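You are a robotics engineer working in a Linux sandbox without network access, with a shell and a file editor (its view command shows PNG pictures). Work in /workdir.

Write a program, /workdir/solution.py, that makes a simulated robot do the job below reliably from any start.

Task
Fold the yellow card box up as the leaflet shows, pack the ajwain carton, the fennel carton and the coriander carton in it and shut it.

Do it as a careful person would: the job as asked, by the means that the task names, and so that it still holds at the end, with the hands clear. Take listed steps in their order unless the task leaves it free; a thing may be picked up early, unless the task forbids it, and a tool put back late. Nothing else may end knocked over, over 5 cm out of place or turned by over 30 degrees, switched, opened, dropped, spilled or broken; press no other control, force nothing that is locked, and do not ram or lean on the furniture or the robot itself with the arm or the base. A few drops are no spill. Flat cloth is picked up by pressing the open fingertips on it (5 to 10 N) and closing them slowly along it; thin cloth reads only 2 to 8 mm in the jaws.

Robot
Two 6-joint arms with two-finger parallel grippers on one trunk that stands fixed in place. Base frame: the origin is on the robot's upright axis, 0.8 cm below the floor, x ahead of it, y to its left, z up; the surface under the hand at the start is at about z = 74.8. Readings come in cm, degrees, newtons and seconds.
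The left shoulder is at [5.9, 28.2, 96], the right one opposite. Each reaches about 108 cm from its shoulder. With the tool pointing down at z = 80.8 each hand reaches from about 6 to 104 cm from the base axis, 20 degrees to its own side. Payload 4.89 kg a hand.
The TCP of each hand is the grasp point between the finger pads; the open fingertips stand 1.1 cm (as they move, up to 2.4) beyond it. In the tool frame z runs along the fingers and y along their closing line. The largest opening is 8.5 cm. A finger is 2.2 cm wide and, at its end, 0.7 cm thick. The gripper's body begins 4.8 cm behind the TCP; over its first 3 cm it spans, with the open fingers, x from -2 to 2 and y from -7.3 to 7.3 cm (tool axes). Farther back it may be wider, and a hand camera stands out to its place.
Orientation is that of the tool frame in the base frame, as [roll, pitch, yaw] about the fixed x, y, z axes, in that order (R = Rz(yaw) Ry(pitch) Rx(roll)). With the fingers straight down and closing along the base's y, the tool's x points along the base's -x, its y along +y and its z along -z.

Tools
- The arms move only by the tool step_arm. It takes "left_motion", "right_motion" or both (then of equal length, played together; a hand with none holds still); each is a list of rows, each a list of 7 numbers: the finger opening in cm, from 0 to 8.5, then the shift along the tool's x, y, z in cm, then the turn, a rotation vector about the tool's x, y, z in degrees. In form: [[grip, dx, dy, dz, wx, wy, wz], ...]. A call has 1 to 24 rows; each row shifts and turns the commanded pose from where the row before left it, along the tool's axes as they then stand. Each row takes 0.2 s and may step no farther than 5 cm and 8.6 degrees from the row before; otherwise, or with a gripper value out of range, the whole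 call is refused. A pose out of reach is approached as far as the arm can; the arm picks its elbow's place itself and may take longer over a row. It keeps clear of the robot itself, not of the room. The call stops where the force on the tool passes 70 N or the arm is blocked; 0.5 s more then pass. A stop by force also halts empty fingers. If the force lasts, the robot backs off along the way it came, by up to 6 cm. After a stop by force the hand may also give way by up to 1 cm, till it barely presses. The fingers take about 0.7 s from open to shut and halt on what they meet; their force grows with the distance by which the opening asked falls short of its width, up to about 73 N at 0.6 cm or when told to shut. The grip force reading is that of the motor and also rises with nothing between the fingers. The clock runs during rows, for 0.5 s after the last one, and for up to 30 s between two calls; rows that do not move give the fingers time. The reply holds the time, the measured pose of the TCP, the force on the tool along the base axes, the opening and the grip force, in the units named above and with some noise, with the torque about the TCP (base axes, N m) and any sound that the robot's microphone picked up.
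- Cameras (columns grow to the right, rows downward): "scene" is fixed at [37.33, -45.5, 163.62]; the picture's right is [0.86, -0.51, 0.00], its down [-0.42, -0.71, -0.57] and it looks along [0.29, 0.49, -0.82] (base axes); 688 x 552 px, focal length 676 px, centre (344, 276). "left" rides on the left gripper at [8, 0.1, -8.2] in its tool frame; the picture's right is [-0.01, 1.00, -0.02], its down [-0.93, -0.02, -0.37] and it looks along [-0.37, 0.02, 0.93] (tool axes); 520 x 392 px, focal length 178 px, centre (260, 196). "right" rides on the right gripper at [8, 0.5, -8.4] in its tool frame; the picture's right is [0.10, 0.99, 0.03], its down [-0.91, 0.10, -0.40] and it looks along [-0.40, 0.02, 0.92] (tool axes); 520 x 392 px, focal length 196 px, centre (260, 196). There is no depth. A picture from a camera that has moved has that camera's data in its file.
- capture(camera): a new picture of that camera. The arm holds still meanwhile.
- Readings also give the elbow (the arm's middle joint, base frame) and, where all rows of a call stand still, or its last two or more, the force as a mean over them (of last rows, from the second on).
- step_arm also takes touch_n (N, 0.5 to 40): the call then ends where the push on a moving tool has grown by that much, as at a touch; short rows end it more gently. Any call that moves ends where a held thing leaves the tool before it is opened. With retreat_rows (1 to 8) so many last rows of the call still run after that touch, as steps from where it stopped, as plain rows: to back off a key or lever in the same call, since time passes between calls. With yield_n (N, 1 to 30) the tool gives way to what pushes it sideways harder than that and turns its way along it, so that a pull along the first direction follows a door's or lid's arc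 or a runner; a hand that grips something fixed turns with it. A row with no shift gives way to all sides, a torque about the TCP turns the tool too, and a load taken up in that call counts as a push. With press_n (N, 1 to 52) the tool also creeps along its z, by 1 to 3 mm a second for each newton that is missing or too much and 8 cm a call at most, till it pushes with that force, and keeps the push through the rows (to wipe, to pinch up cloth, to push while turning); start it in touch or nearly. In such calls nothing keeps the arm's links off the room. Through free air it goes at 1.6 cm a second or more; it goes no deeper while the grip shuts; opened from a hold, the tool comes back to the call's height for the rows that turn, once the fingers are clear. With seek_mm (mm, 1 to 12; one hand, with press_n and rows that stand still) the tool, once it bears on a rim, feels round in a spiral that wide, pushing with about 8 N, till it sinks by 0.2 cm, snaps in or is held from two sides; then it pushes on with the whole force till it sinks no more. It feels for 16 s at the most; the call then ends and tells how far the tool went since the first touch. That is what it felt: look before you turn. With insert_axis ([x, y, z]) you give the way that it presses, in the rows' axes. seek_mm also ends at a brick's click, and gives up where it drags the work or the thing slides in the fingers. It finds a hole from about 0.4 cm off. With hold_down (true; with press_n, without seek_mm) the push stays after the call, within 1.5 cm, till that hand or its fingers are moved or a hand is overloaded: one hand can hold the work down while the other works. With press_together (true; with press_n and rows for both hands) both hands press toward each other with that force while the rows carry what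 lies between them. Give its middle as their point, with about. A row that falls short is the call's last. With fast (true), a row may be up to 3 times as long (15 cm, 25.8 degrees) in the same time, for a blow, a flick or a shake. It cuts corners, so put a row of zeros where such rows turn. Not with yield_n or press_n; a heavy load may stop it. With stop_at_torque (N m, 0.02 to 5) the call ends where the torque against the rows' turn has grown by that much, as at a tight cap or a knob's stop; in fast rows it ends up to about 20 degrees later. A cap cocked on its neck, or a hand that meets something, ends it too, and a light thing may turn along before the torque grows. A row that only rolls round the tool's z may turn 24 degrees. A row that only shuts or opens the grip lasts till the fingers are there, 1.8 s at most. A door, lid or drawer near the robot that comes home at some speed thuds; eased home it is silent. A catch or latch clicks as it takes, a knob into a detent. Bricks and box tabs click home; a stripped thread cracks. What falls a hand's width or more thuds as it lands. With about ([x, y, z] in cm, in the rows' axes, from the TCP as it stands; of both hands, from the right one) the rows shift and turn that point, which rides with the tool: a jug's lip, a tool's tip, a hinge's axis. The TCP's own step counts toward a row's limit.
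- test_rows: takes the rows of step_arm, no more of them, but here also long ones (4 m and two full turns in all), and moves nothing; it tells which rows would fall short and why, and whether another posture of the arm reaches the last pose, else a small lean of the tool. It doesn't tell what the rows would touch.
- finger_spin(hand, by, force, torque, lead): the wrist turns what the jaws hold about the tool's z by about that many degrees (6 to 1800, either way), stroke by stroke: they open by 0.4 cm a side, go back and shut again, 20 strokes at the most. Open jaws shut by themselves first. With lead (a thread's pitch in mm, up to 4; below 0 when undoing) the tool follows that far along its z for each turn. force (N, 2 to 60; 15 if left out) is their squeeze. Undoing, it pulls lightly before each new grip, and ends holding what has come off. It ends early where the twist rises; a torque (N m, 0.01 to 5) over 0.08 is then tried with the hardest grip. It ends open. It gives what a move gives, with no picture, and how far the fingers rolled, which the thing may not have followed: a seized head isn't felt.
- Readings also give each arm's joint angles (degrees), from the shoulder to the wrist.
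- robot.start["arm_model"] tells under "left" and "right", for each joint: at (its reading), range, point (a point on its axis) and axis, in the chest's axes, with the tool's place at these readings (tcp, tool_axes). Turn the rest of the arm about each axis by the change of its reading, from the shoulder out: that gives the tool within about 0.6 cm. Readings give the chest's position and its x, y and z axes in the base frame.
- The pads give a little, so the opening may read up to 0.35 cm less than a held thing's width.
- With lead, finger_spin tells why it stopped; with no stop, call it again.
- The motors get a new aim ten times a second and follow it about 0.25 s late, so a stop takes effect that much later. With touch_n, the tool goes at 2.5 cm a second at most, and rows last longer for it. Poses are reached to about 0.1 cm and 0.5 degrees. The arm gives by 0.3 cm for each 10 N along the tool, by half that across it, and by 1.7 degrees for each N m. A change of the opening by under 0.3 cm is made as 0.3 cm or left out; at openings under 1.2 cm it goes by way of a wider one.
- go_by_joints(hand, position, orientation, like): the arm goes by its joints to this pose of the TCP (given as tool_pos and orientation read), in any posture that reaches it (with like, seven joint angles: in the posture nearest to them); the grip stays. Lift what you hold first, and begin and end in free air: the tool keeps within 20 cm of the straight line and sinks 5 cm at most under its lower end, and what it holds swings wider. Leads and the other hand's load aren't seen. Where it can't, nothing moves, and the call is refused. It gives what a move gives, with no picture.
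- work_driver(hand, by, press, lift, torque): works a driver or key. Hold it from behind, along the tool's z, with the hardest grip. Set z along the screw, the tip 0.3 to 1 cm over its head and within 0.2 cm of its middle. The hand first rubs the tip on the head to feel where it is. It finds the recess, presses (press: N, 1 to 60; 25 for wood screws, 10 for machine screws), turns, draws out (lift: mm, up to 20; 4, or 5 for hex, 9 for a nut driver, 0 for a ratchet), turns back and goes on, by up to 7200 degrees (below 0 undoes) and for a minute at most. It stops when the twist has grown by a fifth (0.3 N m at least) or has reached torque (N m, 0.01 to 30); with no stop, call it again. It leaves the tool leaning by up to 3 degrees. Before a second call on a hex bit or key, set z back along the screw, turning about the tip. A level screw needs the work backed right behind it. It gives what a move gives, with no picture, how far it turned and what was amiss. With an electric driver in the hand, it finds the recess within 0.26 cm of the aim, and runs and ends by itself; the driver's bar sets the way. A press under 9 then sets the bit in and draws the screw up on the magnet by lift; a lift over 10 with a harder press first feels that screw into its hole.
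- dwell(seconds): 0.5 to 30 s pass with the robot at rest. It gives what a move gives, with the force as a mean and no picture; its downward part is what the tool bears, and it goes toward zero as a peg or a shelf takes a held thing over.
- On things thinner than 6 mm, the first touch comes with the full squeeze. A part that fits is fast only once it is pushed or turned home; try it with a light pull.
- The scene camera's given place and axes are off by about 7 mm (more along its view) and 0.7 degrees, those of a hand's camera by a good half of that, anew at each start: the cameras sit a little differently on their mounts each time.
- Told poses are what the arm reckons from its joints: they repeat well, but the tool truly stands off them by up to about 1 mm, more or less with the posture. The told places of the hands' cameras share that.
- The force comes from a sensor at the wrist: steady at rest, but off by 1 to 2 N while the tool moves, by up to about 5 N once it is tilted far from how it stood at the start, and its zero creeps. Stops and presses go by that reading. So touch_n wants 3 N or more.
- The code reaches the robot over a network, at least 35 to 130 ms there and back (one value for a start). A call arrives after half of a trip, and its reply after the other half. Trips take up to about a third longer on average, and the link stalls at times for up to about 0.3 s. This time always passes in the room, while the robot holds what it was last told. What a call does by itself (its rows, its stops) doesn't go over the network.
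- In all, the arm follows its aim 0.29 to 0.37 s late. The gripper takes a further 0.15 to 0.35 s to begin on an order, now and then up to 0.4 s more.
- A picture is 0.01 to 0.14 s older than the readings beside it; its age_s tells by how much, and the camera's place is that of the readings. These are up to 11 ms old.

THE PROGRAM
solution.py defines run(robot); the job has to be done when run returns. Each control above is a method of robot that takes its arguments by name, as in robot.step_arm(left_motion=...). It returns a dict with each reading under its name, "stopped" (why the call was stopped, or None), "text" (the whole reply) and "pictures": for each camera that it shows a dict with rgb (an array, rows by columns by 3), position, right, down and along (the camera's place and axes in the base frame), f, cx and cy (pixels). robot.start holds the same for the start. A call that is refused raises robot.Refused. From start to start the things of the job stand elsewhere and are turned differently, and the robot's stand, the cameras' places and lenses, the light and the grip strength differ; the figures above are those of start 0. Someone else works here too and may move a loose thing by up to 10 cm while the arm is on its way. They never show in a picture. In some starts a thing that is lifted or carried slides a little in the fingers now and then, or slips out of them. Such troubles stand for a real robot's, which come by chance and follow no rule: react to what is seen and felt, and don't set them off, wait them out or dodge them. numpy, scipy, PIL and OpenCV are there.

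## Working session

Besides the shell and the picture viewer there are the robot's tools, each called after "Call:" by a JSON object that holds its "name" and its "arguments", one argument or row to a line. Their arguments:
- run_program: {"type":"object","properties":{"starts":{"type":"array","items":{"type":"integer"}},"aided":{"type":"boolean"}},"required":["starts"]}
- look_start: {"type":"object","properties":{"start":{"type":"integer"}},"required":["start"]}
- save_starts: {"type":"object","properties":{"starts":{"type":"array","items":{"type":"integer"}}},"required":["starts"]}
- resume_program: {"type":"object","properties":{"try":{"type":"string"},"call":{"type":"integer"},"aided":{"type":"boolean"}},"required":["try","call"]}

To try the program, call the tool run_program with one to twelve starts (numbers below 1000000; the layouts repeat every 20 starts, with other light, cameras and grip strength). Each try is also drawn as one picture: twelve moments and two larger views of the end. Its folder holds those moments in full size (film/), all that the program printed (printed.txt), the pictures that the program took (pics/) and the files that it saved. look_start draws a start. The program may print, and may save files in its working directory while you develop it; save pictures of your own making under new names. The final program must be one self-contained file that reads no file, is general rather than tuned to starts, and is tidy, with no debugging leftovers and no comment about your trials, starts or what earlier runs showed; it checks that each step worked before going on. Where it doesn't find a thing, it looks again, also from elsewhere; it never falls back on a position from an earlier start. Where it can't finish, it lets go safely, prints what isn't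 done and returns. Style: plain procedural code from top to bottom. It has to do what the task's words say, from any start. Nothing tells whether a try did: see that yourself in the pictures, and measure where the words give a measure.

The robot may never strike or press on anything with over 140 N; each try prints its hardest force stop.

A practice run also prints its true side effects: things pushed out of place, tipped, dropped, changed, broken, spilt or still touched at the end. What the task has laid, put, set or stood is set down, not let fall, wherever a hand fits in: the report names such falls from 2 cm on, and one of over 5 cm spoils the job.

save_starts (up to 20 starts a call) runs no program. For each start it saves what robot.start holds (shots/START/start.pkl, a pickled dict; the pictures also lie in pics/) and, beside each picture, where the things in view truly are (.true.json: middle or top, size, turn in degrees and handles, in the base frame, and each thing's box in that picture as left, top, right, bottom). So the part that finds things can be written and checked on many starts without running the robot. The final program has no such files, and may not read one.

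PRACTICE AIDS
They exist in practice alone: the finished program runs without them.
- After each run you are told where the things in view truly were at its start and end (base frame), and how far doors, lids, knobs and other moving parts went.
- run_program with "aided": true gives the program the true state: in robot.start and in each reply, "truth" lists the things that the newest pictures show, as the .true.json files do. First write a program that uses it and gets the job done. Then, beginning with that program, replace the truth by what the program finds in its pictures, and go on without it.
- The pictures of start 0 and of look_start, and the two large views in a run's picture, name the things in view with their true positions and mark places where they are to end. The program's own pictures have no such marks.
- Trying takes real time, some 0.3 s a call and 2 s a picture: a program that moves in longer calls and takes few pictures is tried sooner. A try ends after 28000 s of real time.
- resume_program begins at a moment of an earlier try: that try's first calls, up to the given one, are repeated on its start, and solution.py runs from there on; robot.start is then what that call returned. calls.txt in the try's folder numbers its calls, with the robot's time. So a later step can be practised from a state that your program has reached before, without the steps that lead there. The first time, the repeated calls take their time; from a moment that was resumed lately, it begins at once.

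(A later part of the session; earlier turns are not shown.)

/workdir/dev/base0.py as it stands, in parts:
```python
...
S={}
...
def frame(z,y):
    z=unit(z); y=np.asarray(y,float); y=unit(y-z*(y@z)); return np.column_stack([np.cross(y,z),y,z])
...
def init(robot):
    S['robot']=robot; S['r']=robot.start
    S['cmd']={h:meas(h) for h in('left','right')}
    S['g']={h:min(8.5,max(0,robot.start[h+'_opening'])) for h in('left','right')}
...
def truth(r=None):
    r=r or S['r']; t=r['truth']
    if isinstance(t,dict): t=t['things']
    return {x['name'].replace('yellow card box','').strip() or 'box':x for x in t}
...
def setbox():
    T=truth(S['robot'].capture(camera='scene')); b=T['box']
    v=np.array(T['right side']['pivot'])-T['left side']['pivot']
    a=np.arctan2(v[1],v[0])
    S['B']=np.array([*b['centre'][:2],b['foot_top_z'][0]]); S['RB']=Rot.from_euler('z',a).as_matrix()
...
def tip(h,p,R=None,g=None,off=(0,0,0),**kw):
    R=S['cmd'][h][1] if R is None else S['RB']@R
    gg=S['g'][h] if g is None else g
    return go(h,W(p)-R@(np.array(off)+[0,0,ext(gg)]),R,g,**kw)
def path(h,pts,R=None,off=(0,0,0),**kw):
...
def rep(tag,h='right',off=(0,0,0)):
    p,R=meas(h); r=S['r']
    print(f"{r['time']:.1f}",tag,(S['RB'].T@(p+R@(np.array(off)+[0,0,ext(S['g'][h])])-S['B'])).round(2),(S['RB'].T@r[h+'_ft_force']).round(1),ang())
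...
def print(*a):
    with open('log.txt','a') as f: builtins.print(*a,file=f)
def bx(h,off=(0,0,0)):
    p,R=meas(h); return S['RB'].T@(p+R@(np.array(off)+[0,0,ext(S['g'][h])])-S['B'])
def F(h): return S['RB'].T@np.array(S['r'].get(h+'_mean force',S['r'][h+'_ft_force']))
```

```bash
cd /workdir; d=$(ls -d runs/* | tail -1); grep -v STOP $d/log.txt | cut -c1-200
```

```text
6.2 hold [1.99 0.97 0.84] [1.4 0.4 0.2]  | [68.0, 10.9, 74.9] -12.0 0
7.1 hold [1.99 0.97 0.79] [-4.3 -0.7 20. ]  | [68.0, 10.9, 74.9] -12.0 0
variant
16.0 table [-1.498e+01 -4.100e+00  1.000e-02] [0.1 0.  0.4]  | [68.0, 10.9, 74.9] -12.0 0
18.7 up [-14.49  -3.9    0.05] [-0.5  0.3 -0.2]  | [68.0, 10.9, 74.9] -12.0 0
19.6 edge -14.20 [1.3 0.2 2.8] [-14.27  -3.9    0.06] [-0.2  0.6 -0.5]  | [68.0, 10.9, 74.9] -12.0 0
20.5 edge -14.13 [1.3 0.3 2.9] [-14.18  -3.92   0.06] [-0.6  0.1 -0.2]  | [68.0, 10.9, 74.9] -12.0 0
21.4 edge -14.06 [1.2 0.1 2.7] [-14.18  -3.92   0.06] [-0.7  0.3 -0.2]  | [68.0, 10.9, 74.9] -12.0 0
22.3 edge -13.99 [1.2 0.2 2.7] [-14.04  -3.87   0.07] [-0.6  0.2  0. ]  | [68.0, 10.9, 74.9] -12.0 0
23.2 edge -13.92 [1.1 0.1 2.8] [-13.96  -3.91   0.07] [-0.5  0.7 -0.2]  | [68.0, 10.9, 74.9] -12.0 0
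24.2 edge -13.85 [ 1.5 -0.1  3. ] [-13.96  -3.91   0.06] [-0.5  0.5 -0.2]  | [68.0, 10.9, 74.9] -12.0 0
25.1 edge -13.78 [1.2 0.2 2.9] [-13.89  -3.93   0.07] [-0.6  0.7  0. ]  | [68.0, 10.9, 74.9] -12.0 0
26.0 edge -13.71 [2.1 0.4 2.3] [-13.77  -3.85   0.19] [-1.6  0.1  2.1]  | [68.0, 10.9, 74.9] -12.0 0
26.9 edge -13.64 [1.8 0.5 2.6] [-13.77  -3.85   0.19] [-1.6  0.2  2.2]  | [68.0, 10.9, 74.9] -12.0 0
27.8 edge -13.57 [1.8 0.4 2.5] [-13.73  -3.85   0.22] [-2.   0.4  2.6]  | [68.0, 10.9, 74.9] -12.0 0
28.7 5 [-13.65  -3.91   0.49] [-0.2  0.6 -0.6]  | [68.0, 10.9, 74.9] -12.0 0
29.7 13 [-13.52  -3.84   1.08] [ 0.2  0.8 -0.7]  | [68.0, 10.9, 74.9] -12.0 0
30.6 21 [-13.37  -3.92   1.7 ] [ 0.2  0.6 -1.2]  | [68.0, 10.9, 74.9] -12.0 0
31.5 29 [-13.13  -3.91   2.23] [ 0.   0.4 -1. ]  | [68.0, 10.9, 74.9] -12.0 0
32.4 37 [-12.8   -3.95   2.77] [-0.2  0.3 -1.1]  | [68.0, 10.9, 74.9] -12.0 0
33.3 45 [-12.37  -3.96   3.21] [-0.1  0.5 -1.1]  | [68.0, 10.9, 74.9] -12.0 0
34.4 off [-16.57  -3.95   3.95] [ 0.4  0.1 -0.3]  | [68.0, 10.9, 74.9] -12.0 0
 | [68.0, 10.9, 74.9] -12.0 0
variant
41.9 table [-1.508e+01 -3.880e+00 -1.000e-02] [0.1 0.  0.6]  | [68.0, 10.9, 74.9] -12.0 0
43.7 up [-14.37  -4.     0.13] [-0.1  0.5 -0.1]  | [68.0, 10.9, 74.9] -12.0 0
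44.6 edge -14.20 [1.3 0.4 0.2] [-14.14  -3.96   0.12] [-0.3  0.3 -0.2]  | [68.0, 10.9, 74.9] -12.0 0
45.5 edge -14.13 [ 1.5  0.6 -0.1] [-14.07  -4.02   0.13] [-0.5  0.4 -0.4]  | [68.0, 10.9, 74.9] -12.0 0
46.4 edge -14.06 [1.4 0.4 0.2] [-14.07  -4.02   0.12] [-0.5  0.3 -0.2]  | [68.0, 10.9, 74.9] -12.0 0
47.3 edge -13.99 [1.5 0.2 0.2] [-13.97  -4.03   0.11] [-0.9  0.4  0.1]  | [68.0, 10.9, 74.9] -12.0 0
48.2 edge -13.92 [1.4 0.6 0.3] [-13.89  -4.     0.09] [-0.8  0.4 -0.4]  | [68.1, 10.9, 74.9] -12.0 0
49.1 edge -13.85 [ 1.6  0.6 -0.3] [-13.82  -4.     0.13] [-0.9  0.2 -0.1]  | [68.2, 10.9, 74.9] -12.0 0
50.0 edge -13.78 [ 1.9  0.5 -0.1] [-13.81  -4.     0.12] [-1.   0.2 -0.3]  | [68.2, 10.9, 74.9] -12.0 0
50.9 edge -13.71 [ 1.8  0.4 -0.3] [-13.67  -3.96   0.1 ] [-1.7 -0.2  1.4]  | [68.3, 10.9, 74.9] -12.0 0
51.8 edge -13.64 [ 1.9  0.4 -0.1] [-13.62  -3.99   0.12] [-1.3  0.3  0.1]  | [68.4, 10.9, 74.9] -12.0 0
52.7 edge -13.57 [ 1.7  0.5 -0.2] [-13.61  -3.99   0.12] [-1.  -0.   0.1]  | [68.4, 10.9, 74.9] -12.0 0
53.6 5 [-13.58  -4.01   0.51] [ 0.1  0.2 -0.1]  | [68.4, 10.9, 74.9] -12.0 0
54.5 13 [-13.5   -4.02   1.09] [ 0.3  1.1 -1.1]  | [68.4, 10.9, 74.9] -12.0 0
55.4 21 [-13.27  -4.02   1.67] [-0.   0.5 -0.5]  | [68.4, 10.9, 74.9] -12.0 0
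56.3 29 [-13.01  -3.99   2.22] [ 0.5  0.4 -0.5]  | [68.4, 10.9, 74.9] -12.0 0
57.2 37 [-12.71  -4.01   2.72] [ 0.1  0.8 -0.7]  | [68.4, 10.9, 74.9] -12.0 0
58.1 45 [-12.24  -4.06   3.21] [ 0.2  0.6 -1.3]  | [68.4, 10.9, 74.9] -12.0 0
59.2 off [-16.45  -4.01   3.99] [-0.   0.6 -0.4]  | [68.4, 10.9, 74.9] -12.0 0
 | [68.4, 10.9, 74.9] -12.0 0
variant
64.2 table [-14.94  -3.97   0.97] [-1.8  0.7  3.1]  | [68.4, 10.8, 74.9] -12.0 0
66.0 up [-14.09  -4.06   1.03] [-2.3  0.8  2.5]  | [68.4, 10.8, 74.9] -12.0 0
66.9 edge -13.79 [ 1.7  0.6 -0.4] [-13.83  -4.03   1.05] [-2.4  0.9  1.9]  | [68.4, 10.8, 74.9] -12.0 0
68.0 edge -13.72 [ 1.8  0.8 -0.4] [-13.73  -4.07   1.04] [-2.3  0.8  1.6]  | [68.4, 10.8, 74.9] -12.0 0
68.9 edge -13.65 [ 1.9  0.2 -0.7] [-13.62  -4.     1.07] [-2.3  0.6  1.6]  | [68.4, 10.8, 74.9] -12.0 0
69.8 edge -13.58 [ 1.6  0.5 -0.2] [-13.63  -4.     1.06] [-2.2  0.7  1.4]  | [68.4, 10.8, 74.9] -12.0 0
70.7 edge -13.51 [ 1.7  0.5 -0.3] [-13.53  -4.04   1.05] [-2.2  0.8  1.6]  | [68.4, 10.8, 74.9] -12.0 0
71.6 edge -13.44 [ 1.4  0.5 -0.4] [-13.54  -4.04   1.04] [-2.   0.8  1.6]  | [68.4, 10.8, 74.9] -12.0 0
72.5 edge -13.37 [ 1.8  0.6 -0.2] [-13.42  -4.07   1.07] [-1.9  0.5  1.7]  | [68.4, 10.8, 74.9] -12.0 0
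73.5 edge -13.30 [ 1.5  0.5 -0.5] [-13.3   -4.01   1.05] [-1.9  0.7  2. ]  | [68.4, 10.8, 74.9] -12.0 0
74.4 edge -13.23 [ 1.6  0.5 -0.4] [-13.31  -4.01   1.04] [-1.9  0.8  1.8]  | [68.4, 10.8, 74.9] -12.0 0
75.3 edge -13.16 [ 1.7  0.7 -0.4] [-13.22  -4.04   1.04] [-2.   0.5  1.7]  | [68.4, 10.8, 74.9] -12.0 0
76.2 5 [-13.21  -4.06   1.45] [-1.9  0.5  1.9]  | [68.4, 10.8, 74.9] -12.0 0
77.1 13 [-13.1   -4.07   2.09] [-1.9  0.6  1.4]  | [68.4, 10.8, 74.9] -12.0 0
78.0 21 [-12.9   -4.06   2.68] [-1.5  0.5  1.9]  | [68.4, 10.8, 74.9] -12.0 0
78.9 29 [-12.7   -4.05   3.17] [-2.2  0.2  1.5]  | [68.4, 10.8, 74.9] -12.0 0
79.8 37 [-12.36  -4.02   3.71] [-1.8  0.3  0.8]  | [68.4, 10.8, 74.9] -12.0 0
80.7 45 [-11.94  -4.07   4.25] [-1.5  1.2  0.9]  | [68.4, 10.8, 74.9] -12.0 0
81.8 off [-16.51  -4.08   4.01] [-1.2  0.5  2. ]  | [68.4, 10.8, 74.9] -11.0 0
 | [68.4, 10.8, 74.9] -11.0 0
```

```bash
cd /workdir; echo "np.set_printoptions(suppress=True,linewidth=200)" >> dev/base0.py; cat > dev/e3.py <<'E'
def run(robot):
    init(robot); setbox()
    RL=frame([0,-0.6,-1],[1,0,0])
    tip('left',[3,1,5],RL,0); tip('left',[3,1,1.3])
    S['r']=robot.step_arm(left_motion=[[0]*7]*3,press_n=20,hold_down=True); rep('hold','left'); print(S['r']['text'][-300:])
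    for RR,off,g in ((frame([0,0,-1],[0,1,0]),(-1.1,0,0),0),(frame([0.1,0,-1],[-1,0,0]),(0,3.5,0),7)):
        print('variant')
        tip('right',[-17,-2,8],RR,g); tip('right',[-15,-2,1],off=off); tip('right',[-15,-2,-1],off=off,step=.2,touch_n=3); rep('table',off=off)
        z=bx('right',off)[2]
        T=truth(); x0=(S['RB'].T@(np.array(T['box']['centre'])-S['B']))[0]
        tip('right',[x0-14.4,-2,z+0.05],off=off); rep('up',off=off)
        for k in range(5):
            tip('right',[x0-14.0+.15*k,-2,z+0.05],off=off); rep(f'edge {x0-14.0+.15*k:.2f} {F("left").round(1)}',off=off)
        r=4.8-0.55
        for a in range(5,60,10):
            path('right',[[x0-9.15-r*np.cos(np.radians(a)),-2,z+0.1+r*np.sin(np.radians(a))]],off=off); rep(a,off=off)
        robot.capture(camera='right')
        tip('right',[-15,-2,4],off=off); rep('off',off=off)
        tip('right',[-15,-2,8],off=off); rep('off',off=off)
E
cat dev/base0.py dev/e3.py > solution.py; cat > lg <<'E'
#!/bin/bash
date; d=$(ls -d /workdir/runs/* | tail -1); echo $d; grep -v "STOP.*changed by as much" $d/log.txt | cut -c1-220
E
chmod +x lg
```

```text
(no output)
```

Call:
{"name": "run_program", "arguments": {
  "starts": [0],
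  "aided": true
}}

```text
start 0: the program ran to its end; ended at 46 s after 40 calls; force stops 0; side effects: seed box is still touched; picture: runs/005_start0/film.png
truly, at the start (base frame, cm): yellow card box middle [68.0, 10.9, 74.9], turned -12.0 degrees; ajwain carton middle [63.7, -15.2, 75.9], turned 126.0 degrees; yellow card box inside top [68.0, 11.0, 75.1], turned -12.0 degrees; fennel carton middle [72.9, -29.4, 75.9], turned 29.0 degrees; coriander carton middle [61.8, -26.1, 75.9], turned -106.0 degrees; yellow card box lid middle [72.5, 32.0, 74.9], turned to 0.0 degrees (shut 90.0, open 0.0); yellow card box back wall middle [70.3, 21.7, 74.9], turned to -0.0 degrees (shut 90.0, open 0.0); yellow card box left lid wing middle [62.2, 34.5, 74.9], turned to 0.0 degrees (shut 90.0, open 0.0); yellow card box left back ear middle [59.0, 24.1, 74.9], turned to 0.0 degrees (shut 90.0, open 0.0); yellow card box lid flap middle [74.6, 41.9, 74.9], turned to 0.0 degrees (shut 90.0, open 0.0); yellow card box right lid wing middle [82.9, 30.1, 74.9], turned to 0.0 degrees (shut 90.0, open 0.0); yellow card box right back ear middle [81.6, 19.2, 74.9], turned to 0.0 degrees (shut 90.0, open 0.0); yellow card box left side middle [56.7, 13.3, 74.9], turned to 0.0 degrees (shut 90.0, open 0.0); yellow card box right side middle [79.3, 8.5, 74.9], turned to 0.0 degrees (shut 90.0, open 0.0); yellow card box front wall middle [65.7, 0.0, 74.9], turned to -0.0 degrees (shut 90.0, open 0.0); yellow card box left front ear middle [54.3, 2.3, 74.9], turned to -0.0 degrees (shut 90.0, open 0.0)
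truly, at the end (base frame, cm): yellow card box middle [68.4, 10.3, 74.9], turned -12.0 degrees; ajwain carton middle [63.7, -15.2, 75.9], turned 126.0 degrees; yellow card box inside top [68.4, 10.4, 75.1], turned -12.0 degrees; fennel carton middle [72.9, -29.4, 75.9], turned 29.0 degrees; coriander carton middle [61.8, -26.1, 75.9], turned -106.0 degrees; yellow card box left side middle [57.2, 12.6, 75.8], turned to 22.0 degrees (shut 90.0, open 0.0); yellow card box right side middle [79.7, 7.9, 74.9], turned to 0.0 degrees (shut 90.0, open 0.0); yellow card box back wall middle [70.6, 21.1, 74.9], turned to 0.0 degrees (shut 90.0, open 0.0); yellow card box right back ear middle [81.9, 18.7, 74.9], turned to 0.0 degrees (shut 90.0, open 0.0); yellow card box left front ear middle [54.9, 1.6, 75.8], turned to 0.0 degrees (shut 90.0, open 0.0); yellow card box front wall middle [66.1, -0.6, 74.9], turned to 0.0 degrees (shut 90.0, open 0.0); yellow card box left back ear middle [59.5, 23.4, 75.8], turned to 0.0 degrees (shut 90.0, open 0.0); yellow card box right front ear middle [77.4, -3.1, 74.9], turned to 0.0 degrees (shut 90.0, open 0.0); yellow card box wall top middle [65.5, -3.2, 74.9], turned to -0.0 degrees (shut 90.0, open 0.0); yellow card box inner wall middle [65.0, -5.9, 74.9], turned to -0.0 degrees (shut 90.0, open 0.0); yellow card box lid middle [72.8, 31.4, 74.9], turned to -0.0 degrees (shut 90.0, open 0.0)
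truly, parts that move: yellow card box lid turns from 90 (shut) to 0 (open) degrees: 0 at the start, 0 to 0 on the way, -0 at the end; yellow card box back wall turns from 90 (shut) to 0 (open) degrees: -0 at the start, -0 to -0 on the way, 0 at the end; yellow card box left lid wing turns from 90 (shut) to 0 (open) degrees: 0 at the start, 0 to 0 on the way, 0 at the end; yellow card box left back ear turns from 90 (shut) to 0 (open) degrees: 0 at the start, 0 to 0 on the way, 0 at the end; yellow card box lid flap turns from 90 (shut) to 0 (open) degrees: 0 at the start, 0 to 0 on the way, 0 at the end; yellow card box right lid wing turns from 90 (shut) to 0 (open) degrees: 0 at the start, 0 to 0 on the way, 0 at the end; yellow card box right back ear turns from 90 (shut) to 0 (open) degrees: 0 at the start, 0 to 0 on the way, 0 at the end; yellow card box left side turns from 90 (shut) to 0 (open) degrees: 0 at the start, 0 to 52.1 on the way, 22 at the end
```

```bash
/workdir/lg
```

```text
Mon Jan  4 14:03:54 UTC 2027
/workdir/runs/005_start0
5.8 hold [3.1  0.41 0.78] [-0.8  6.4 17.6]  | [68.1, 10.6, 74.9] -12.0 0
ght_finger_force: 0.1
right_joint angles: [-11.5, 16.3, 0.0, 82.0, 98.3, 90.0, -11.5]
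right_elbow: [17.79, -43.72, 136.81]
left joints allow a turn about the tool's z of: [70.0, -270.0]
chest position: [-0.03, 0.02, 96.01]
chest axes: [[1.0, 0.0, 0.0005], [0.0, 1.0, -0.0001], [-0.0005, 0.0001, 1.0]]
variant
14.7 table [-15.05  -2.    -0.01] [0.1 0.7 0.2]  | [68.1, 10.5, 74.9] -12.0 0
15.6 up [-14.2   -2.03   0.05] [-0.6  0.2 -0.1]  | [68.1, 10.5, 74.9] -12.0 0
16.5 edge -13.82 [-0.5  4.9 20. ] [-13.83  -1.98  -0.  ] [-2.   1.8 -0.6]  | [68.1, 10.5, 74.9] -12.0 0
17.4 edge -13.67 [ 0.2  4.8 19.1] [-13.81  -2.01  -0.01] [-5.6 -0.4 -0.1]  | [68.1, 10.5, 74.9] -12.0 0
18.3 edge -13.52 [ 1.   5.5 20.6] [-13.73  -2.04   0.  ] [-6.5 -0.4 -0.4]  | [68.1, 10.4, 74.9] -12.0 0
19.2 edge -13.37 [ 3.3  4.6 19.9] [-13.65  -2.05   0.  ] [-9.6 -1.9  0.8]  | [68.2, 10.4, 74.9] -12.0 0
20.1 edge -13.22 [ 4.9  4.4 19.4] [-13.57  -2.07   0.01] [-11.3  -1.5   0.9]  | [68.3, 10.4, 74.9] -12.0 0
21.0 5 [-13.55  -2.08   0.29] [-10.7  -1.3  -1.3] ls=3 | [68.3, 10.3, 74.9] -12.0 0
21.9 15 [-13.44  -2.07   1.06] [-9.7 -0.3 -2.1] ls=12 | [68.3, 10.3, 74.9] -12.0 0
22.8 25 [-12.79  -1.98   1.9 ] [-0.   0.2 -0.6]  | [68.3, 10.3, 74.9] -12.0 0
23.7 35 [-12.42  -1.99   2.54] [-0.4  0.8 -0.9]  | [68.3, 10.3, 74.9] -12.0 0
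24.6 45 [-11.9   -1.95   3.14] [-0.2  0.1 -1. ]  | [68.3, 10.3, 74.9] -12.0 0
25.5 55 [-11.35  -2.03   3.57] [-0.   0.5 -0.9]  | [68.3, 10.3, 74.9] -12.0 0
26.4 off [-14.9   -2.01   4.02] [ 0.3  0.3 -0.3]  | [68.3, 10.3, 74.9] -12.0 0
27.3 off [-14.99  -1.95   8.01] [ 0.1  0.2 -0.7]  | [68.3, 10.3, 74.9] -12.0 0
variant
33.7 table [-15.02  -2.     0.09] [-0.2  0.6  0.5]  | [68.3, 10.3, 74.9] -12.0 0
34.6 up [-13.94  -2.     0.12] [-0.6  0.4  0.4]  | [68.3, 10.3, 74.9] -12.0 0
35.5 edge -13.58 [ 4.4  3.  22.2] [-13.53  -1.99   0.1 ] [-0.9  0.2  0.2]  | [68.3, 10.3, 74.9] -12.0 0
36.4 edge -13.43 [ 4.9  3.2 21.7] [-13.5   -1.99   0.09] [-4.5 -1.3 -0.3]  | [68.3, 10.3, 74.9] -12.0 0
37.3 edge -13.28 [ 4.8  3.2 21.6] [-13.46  -1.98   0.07] [-7.6 -0.9 -0.4]  | [68.3, 10.3, 74.9] -12.0 0
38.2 edge -13.13 [ 5.   3.2 21.8] [-13.44  -1.97   0.06] [-10.1  -0.5   0. ]  | [68.3, 10.3, 74.9] -12.0 0
39.1 edge -12.98 [ 5.9  3.4 21.2] [-13.4   -1.97   0.07] [-13.1  -2.6   0.5]  | [68.3, 10.3, 74.9] -12.0 0
40.0 5 [-13.4   -1.99   0.47] [-11.7   0.7  -1.1] ls=5 | [68.3, 10.3, 74.9] -12.0 0
40.9 15 [-13.21  -2.     1.14] [-11.9  -1.2  -1.8] ls=13 | [68.4, 10.3, 74.9] -12.0 0
41.8 25 [-12.98  -1.99   1.87] [-12.    0.2  -1.3] ls=22 | [68.4, 10.3, 74.9] -12.0 0
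42.6 35 [-12.57  -1.99   2.62] [-11.7  -2.5   0.9] ls=33 | [68.4, 10.3, 74.9] -12.0 0
43.5 45 [-12.1   -1.99   3.25] [-10.8  -1.9   2.3] ls=42 | [68.4, 10.3, 74.9] -12.0 0
44.4 55 [-11.5   -2.     3.82] [-10.7  -2.4   5.1] ls=52 | [68.4, 10.3, 74.9] -12.0 0
45.4 off [-14.9   -2.01   3.93] [-0.5  0.4 -0.2] ls=22 | [68.4, 10.3, 74.9] -12.0 0
46.3 off [-14.94  -1.95   7.97] [-0.4  0.4 -0.2] ls=22 | [68.4, 10.3, 74.9] -12.0 0
```

```bash
cd /workdir; cat > dev/e4.py <<'E'
def run(robot):
    init(robot); setbox(); S['B'][2]=74.78
    RR=frame([0.6,0,-1],[0,1,0]); off=(-1.1,0,0)
    tip('right',[-16,-3,6],RR,0,off=off)
    tip('right',[-14,-3,1.3],off=off); rep('in',off=off)
    path('right',[[-13.2,-3,1.3],[-12.7,-3,1.6],[-12,-3,2.1],[-11.2,-3,2.8]],off=off); rep('in',off=off)
    def pt(a,r=3.6):
        a=np.radians(a); return [-9.15-r*np.cos(a)-0.15*np.sin(a),-3,0.15+r*np.sin(a)-0.15*np.cos(a)]
    for top in (75,90,105,120,135):
        path('right',[pt(a) for a in np.linspace(60,top,6)],off=off); rep(top,off=off)
        path('right',[pt(a) for a in np.linspace(top,top-65,4)],off=off); rep('off',off=off)
        S['r']=robot.dwell(seconds=2); rep('dw',off=off)
    for k in range(3):
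        S['r']=robot.dwell(seconds=8); rep('dw',off=off)
    path('right',[pt(a) for a in np.linspace(60,top,6)],off=off); rep(top,off=off)
    S['r']=robot.dwell(seconds=8); rep('dw',off=off)
    path('right',[pt(a) for a in np.linspace(top,top-65,4)],off=off); rep('off',off=off)
    S['r']=robot.dwell(seconds=2); rep('dw',off=off)
E
cat dev/base0.py dev/e4.py > solution.py
```

```text
(no output)
```

Call:
{"name": "resume_program", "arguments": {
  "try": "005_start0",
  "call": 40,
  "aided": true
}}

```text
start 0: the program ran to its end; ended at 122 s after 26 calls; force stops 0; side effects: seed box is still touched; picture: runs/006_start0/film.png
truly, at the start (base frame, cm): yellow card box middle [68.0, 10.9, 74.9], turned -12.0 degrees; ajwain carton middle [63.7, -15.2, 75.9], turned 126.0 degrees; yellow card box inside top [68.0, 11.0, 75.1], turned -12.0 degrees; fennel carton middle [72.9, -29.4, 75.9], turned 29.0 degrees; coriander carton middle [61.8, -26.1, 75.9], turned -106.0 degrees; yellow card box lid middle [72.5, 32.0, 74.9], turned to 0.0 degrees (shut 90.0, open 0.0); yellow card box back wall middle [70.3, 21.7, 74.9], turned to -0.0 degrees (shut 90.0, open 0.0); yellow card box left lid wing middle [62.2, 34.5, 74.9], turned to 0.0 degrees (shut 90.0, open 0.0); yellow card box left back ear middle [59.0, 24.1, 74.9], turned to 0.0 degrees (shut 90.0, open 0.0); yellow card box lid flap middle [74.6, 41.9, 74.9], turned to 0.0 degrees (shut 90.0, open 0.0); yellow card box right lid wing middle [82.9, 30.1, 74.9], turned to 0.0 degrees (shut 90.0, open 0.0); yellow card box right back ear middle [81.6, 19.2, 74.9], turned to 0.0 degrees (shut 90.0, open 0.0); yellow card box left side middle [56.7, 13.3, 74.9], turned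 to 0.0 degrees (shut 90.0, open 0.0); yellow card box right side middle [79.3, 8.5, 74.9], turned to 0.0 degrees (shut 90.0, open 0.0); yellow card box front wall middle [65.7, 0.0, 74.9], turned to -0.0 degrees (shut 90.0, open 0.0); yellow card box left front ear middle [54.3, 2.3, 74.9], turned to -0.0 degrees (shut 90.0, open 0.0)
truly, at the end (base frame, cm): yellow card box middle [68.3, 10.2, 74.9], turned -12.0 degrees; ajwain carton middle [63.7, -15.2, 75.9], turned 126.0 degrees; yellow card box inside top [68.3, 10.4, 75.1], turned -12.0 degrees; fennel carton middle [72.9, -29.4, 75.9], turned 29.0 degrees; coriander carton middle [61.8, -26.1, 75.9], turned -106.0 degrees; yellow card box left side middle [58.9, 12.1, 77.3], turned to 79.6 degrees (shut 90.0, open 0.0); yellow card box left front ear middle [56.6, 1.1, 77.3], turned to -0.9 degrees (shut 90.0, open 0.0); yellow card box right side middle [79.6, 7.9, 74.9], turned to 0.0 degrees (shut 90.0, open 0.0); yellow card box back wall middle [70.5, 21.1, 74.9], turned to 0.0 degrees (shut 90.0, open 0.0); yellow card box right back ear middle [81.8, 18.7, 74.9], turned to 0.0 degrees (shut 90.0, open 0.0); yellow card box front wall middle [66.1, -0.6, 74.9], turned to 0.0 degrees (shut 90.0, open 0.0); yellow card box left back ear middle [61.0, 22.9, 77.3], turned to -0.9 degrees (shut 90.0, open 0.0); yellow card box right front ear middle [77.4, -3.1, 74.9], turned to 0.0 degrees (shut 90.0, open 0.0); yellow card box wall top middle [65.5, -3.3, 74.9], turned to -0.0 degrees (shut 90.0, open 0.0); yellow card box inner wall middle [65.0, -6.0, 74.9], turned to -0.0 degrees (shut 90.0, open 0.0); yellow card box lid middle [72.6, 31.4, 74.9], turned to -0.0 degrees (shut 90.0, open 0.0)
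truly, parts that move: yellow card box lid turns from 90 (shut) to 0 (open) degrees: 0 at the start, 0 to 0 on the way, -0 at the end; yellow card box back wall turns from 90 (shut) to 0 (open) degrees: -0 at the start, -0 to -0 on the way, 0 at the end; yellow card box left lid wing turns from 90 (shut) to 0 (open) degrees: 0 at the start, 0 to 0 on the way, 0 at the end; yellow card box left back ear turns from 90 (shut) to 0 (open) degrees: 0 at the start, -0.9 to 0 on the way, -0.9 at the end; yellow card box lid flap turns from 90 (shut) to 0 (open) degrees: 0 at the start, 0 to 0 on the way, 0 at the end; yellow card box right lid wing turns from 90 (shut) to 0 (open) degrees: 0 at the start, 0 to 0 on the way, 0 at the end; yellow card box right back ear turns from 90 (shut) to 0 (open) degrees: 0 at the start, 0 to 0 on the way, 0 at the end; yellow card box left side turns from 90 (shut) to 0 (open) degrees: 0 at the start, 0 to 134.6 on the way, 79.6 at the end
```

```bash
/workdir/lg
```

```text
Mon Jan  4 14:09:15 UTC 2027
/workdir/runs/006_start0
50.5 in [-13.97  -3.06   1.3 ] [-1.9  0.8  2.7] ls=22 | [68.4, 10.3, 74.9] -12.0 0
52.0 in [-11.32  -3.03   2.78] [-6.5 -0.1  1.9] ls=56 | [68.4, 10.3, 74.9] -12.0 0
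53.9 75 [-10.42  -3.05   3.36] [-6.9 -1.2 -1.9] ls=72 | [68.4, 10.3, 74.9] -12.0 0
55.4 off [-12.55  -3.06   1.18] [ 1.2 -1.4 13.3] ls=34 | [68.3, 10.3, 74.9] -12.0 0
58.0 dw [-12.56  -3.07   1.18] [ 1.2 -1.4 13.3] ls=34 | [68.3, 10.3, 74.9] -12.0 0
59.9 90 [-9.38 -3.04  3.64] [-6.9 -0.2 -0.9] ls=90 | [68.3, 10.3, 74.9] -12.0 0
61.4 off [-12.45  -3.04   1.59] [-1.7  0.9  2. ] ls=44 | [68.3, 10.2, 74.9] -12.0 0
63.9 dw [-12.46  -3.04   1.58] [-1.7  0.8  2.2] ls=44 | [68.3, 10.2, 74.9] -12.0 0
65.8 105 [-8.45 -3.04  3.7 ] [-7.2  0.2  0.9] ls=105 | [68.3, 10.2, 74.9] -12.0 0
67.3 off [-11.95  -3.08   2.44] [-1.5  0.1  1.9] ls=52 | [68.3, 10.2, 74.9] -12.0 0
69.9 dw [-12.    -3.06   2.4 ] [-1.6  0.2  2.2] ls=52 | [68.3, 10.2, 74.9] -12.0 0
71.8 120 [-7.62 -3.03  3.4 ] [-6.9  0.9  2.2] ls=119 | [68.3, 10.2, 74.9] -12.0 0
73.3 off [-11.29  -3.08   3.1 ] [-1.4  1.   1.7] ls=60 | [68.3, 10.2, 74.9] -12.0 0
75.8 dw [-11.27  -3.05   3.04] [-1.6  0.9  2. ] ls=60 | [68.3, 10.2, 74.9] -12.0 0
77.7 135 [-6.73 -3.06  2.95] [-7.5  0.3  3.5] ls=134 | [68.3, 10.2, 74.9] -12.0 0
79.2 off [-10.5   -3.07   3.52] [-1.5  0.8  2.1] ls=72 | [68.3, 10.2, 74.9] -12.0 0
81.8 dw [-10.52  -3.07   3.52] [-1.8  0.7  2.2] ls=72 | [68.3, 10.2, 74.9] -12.0 0
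90.3 dw [-10.53  -3.07   3.52] [-1.9  0.4  2.2] ls=72 | [68.3, 10.2, 74.9] -12.0 0
98.9 dw [-10.53  -3.07   3.52] [-2.1  0.2  2.3] ls=72 | [68.3, 10.2, 74.9] -12.0 0
107.5 dw [-10.53  -3.08   3.52] [-2.3  0.2  2.4] ls=72 | [68.3, 10.2, 74.9] -12.0 0
109.4 135 [-6.76 -3.02  2.93] [-7.9  0.1  3.8] ls=134 | [68.3, 10.2, 74.9] -12.0 0
117.9 dw [-6.73 -3.03  2.94] [-6.4  1.4  3.4] ls=135 lfe=-1 lbe=-1 | [68.3, 10.2, 74.9] -12.0 0
119.4 off [-10.46  -3.04   3.54] [-0.9  0.7  1.7] ls=80 lfe=-1 lbe=-1 | [68.3, 10.2, 74.9] -12.0 0
122.0 dw [-10.47  -3.03   3.53] [-0.9  0.7  1.8] ls=80 lfe=-1 lbe=-1 | [68.3, 10.2, 74.9] -12.0 0
```

```bash
cd /workdir
cat > dev/kin.py <<'E'
import numpy as np,pickle
from scipy.spatial.transform import Rotation as Rot
D0=pickle.load(open('/workdir/shots/0/start.pkl','rb'))
AM=D0['arm_model']; CH=np.array([0,0,96.])
def fk(h,q):
    m=AM[h]; R=np.eye(3); t=np.zeros(3); P=[];A=[]
    for i in range(7):
        p=np.array(m['point'][i]); a=np.array(m['axis'][i])
        P.append(R@p+t+CH); A.append(R@a)
        Ri=Rot.from_rotvec(a*np.radians(q[i]-m['at'][i])).as_matrix()
        t=t+R@(p-Ri@p); R=R@Ri
    return R@m['tcp']+t+CH, R@np.array(m['tool_axes']).T,np.array(P),np.array(A)
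def ik(h,p,R,q=None,n=60):
    q=np.array(AM[h]['at'] if q is None else q,float); rg=np.array(AM[h]['range'])
    for _ in range(n):
        x,Rx,P,A=fk(h,q)
        e=np.r_[p-x,20*Rot.from_matrix(R@Rx.T).as_rotvec()]
        if np.linalg.norm(e)<0.02: break
        J=np.vstack([np.cross(A,x-P).T,20*A.T])
        dq=np.degrees(J.T@np.linalg.solve(J@J.T+0.5*np.eye(6),e))
        q=np.clip(q+dq/max(1,abs(dq).max()/15),rg[:,0],rg[:,1])
    return q,np.linalg.norm(e)
def ext(g): return np.interp(g,[0,2,4,6,8.5],[2.37,2.39,2.21,1.88,1.07])
def hand_spheres(g):
    e=ext(g); s=[]
    for k in(1,-1):
        s+=[[0,k*(g/2+.3),e-.8,.9],[0,k*(g/2+.6),e-2.7,1.2],[0,k*(g/2+1.8),e-4.8,1.6],[0,k*(g/4+3.8),e/2-6,1.4],[0,k*5.8,-7-g/5,1.4],[0,k*(1+g/4),-5,2]]
    s+=[[0,0,-9.5,4.2],[0,0,-13,4],[0,0,-17,4],[0,0,-21,4.2],[0,0,-26,4.6],[8.3,0,-9.3,2.8],[-5,0,-9,1.8]]
    return np.array(s)
def spheres(h,q,g):
    x,R,P,A=fk(h,q); s=hand_spheres(g); s[:,:3]=s[:,:3]@R.T+x
    out=[s]
    w3=x-24.2*R[:,2]; lat=(P[5]-P[4]); lat/=np.linalg.norm(lat); f=(w3-P[5])/10
    for a,b,r in ((w3,P[5]-2*f,4.5),(P[5],P[4]-2*lat,4.5),(P[4],P[3],4.5),(P[3],P[3]+13*lat,6.5),(P[3]+13*lat,P[1],6)):
        n=int(np.linalg.norm(b-a)/3)+2
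        out.append(np.c_[np.linspace(a,b,n),np.full(n,r)])
    return np.vstack(out)
def gap(a,b):
    d=np.linalg.norm(a[:,None,:3]-b[None,:,:3],axis=2)-a[:,None,3]-b[None,:,3]
    i=np.unravel_index(d.argmin(),d.shape); return d.min(),i
if __name__=='__main__':
    D=np.diag([-1.,1,-1])
    for lean in (0,15,30,45):
        R=Rot.from_euler('x',lean,degrees=True).as_matrix()@Rot.from_euler('z',90,degrees=True).as_matrix()@D
        row=[]
        for x in (50,60,70,80,90):
            q=None
            for y in range(-10,80,2):
                q,e=ik('right',np.array([x,y,77.]),R,q)
                if e>0.1 or q[3]<15: break
            row.append((x,y-2))
        print(lean,row)
E
python3 dev/kin.py
cat > top.py <<'E'
import pickle,cv2,numpy as np,json
ims=[]
for s in range(20):
    d=pickle.load(open(f'shots/{s}/start.pkl','rb'))
    b=[t for t in json.load(open(f'shots/{s}/pics/000_scene.true.json'))['things'] if t['name']=='yellow card box'][0]
    p=d['pictures']['left']
    y,x=np.meshgrid(np.arange(100,-60,-.4),np.arange(125,25,-.4))
    X=np.stack([x,y,0*x+b['foot_top_z'][1]],-1)-p['position']
    z=np.maximum(X@p['along'],.01)
    im=cv2.remap(p['rgb'],(p['cx']+p['f']*(X@p['right'])/z).astype('f4'),(p['cy']+p['f']*(X@p['down'])/z).astype('f4'),cv2.INTER_LINEAR)[:,:,::-1].copy()
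    for xx in (50,100): cv2.line(im,(0,int((125-xx)/.4)),(400,int((125-xx)/.4)),(0,255,0))
    for yy in (0,50): cv2.line(im,(int((100-yy)/.4),0),(int((100-yy)/.4),250),(0,255,0))
    cv2.putText(im,str(s),(360,30),0,.8,(0,0,255),2); ims.append(im)
cv2.imwrite('v/a.png',np.vstack([np.hstack(ims[k:k+5]) for k in range(0,20,5)]))
E
python3 top.py
```

```text
0 [(50, 38), (60, 32), (70, 22), (80, 12), (90, -6)]
15 [(50, 44), (60, 38), (70, 30), (80, 18), (90, 0)]
30 [(50, 48), (60, 42), (70, 34), (80, 24), (90, 6)]
45 [(50, 52), (60, 46), (70, 38), (80, 26), (90, 10)]
```

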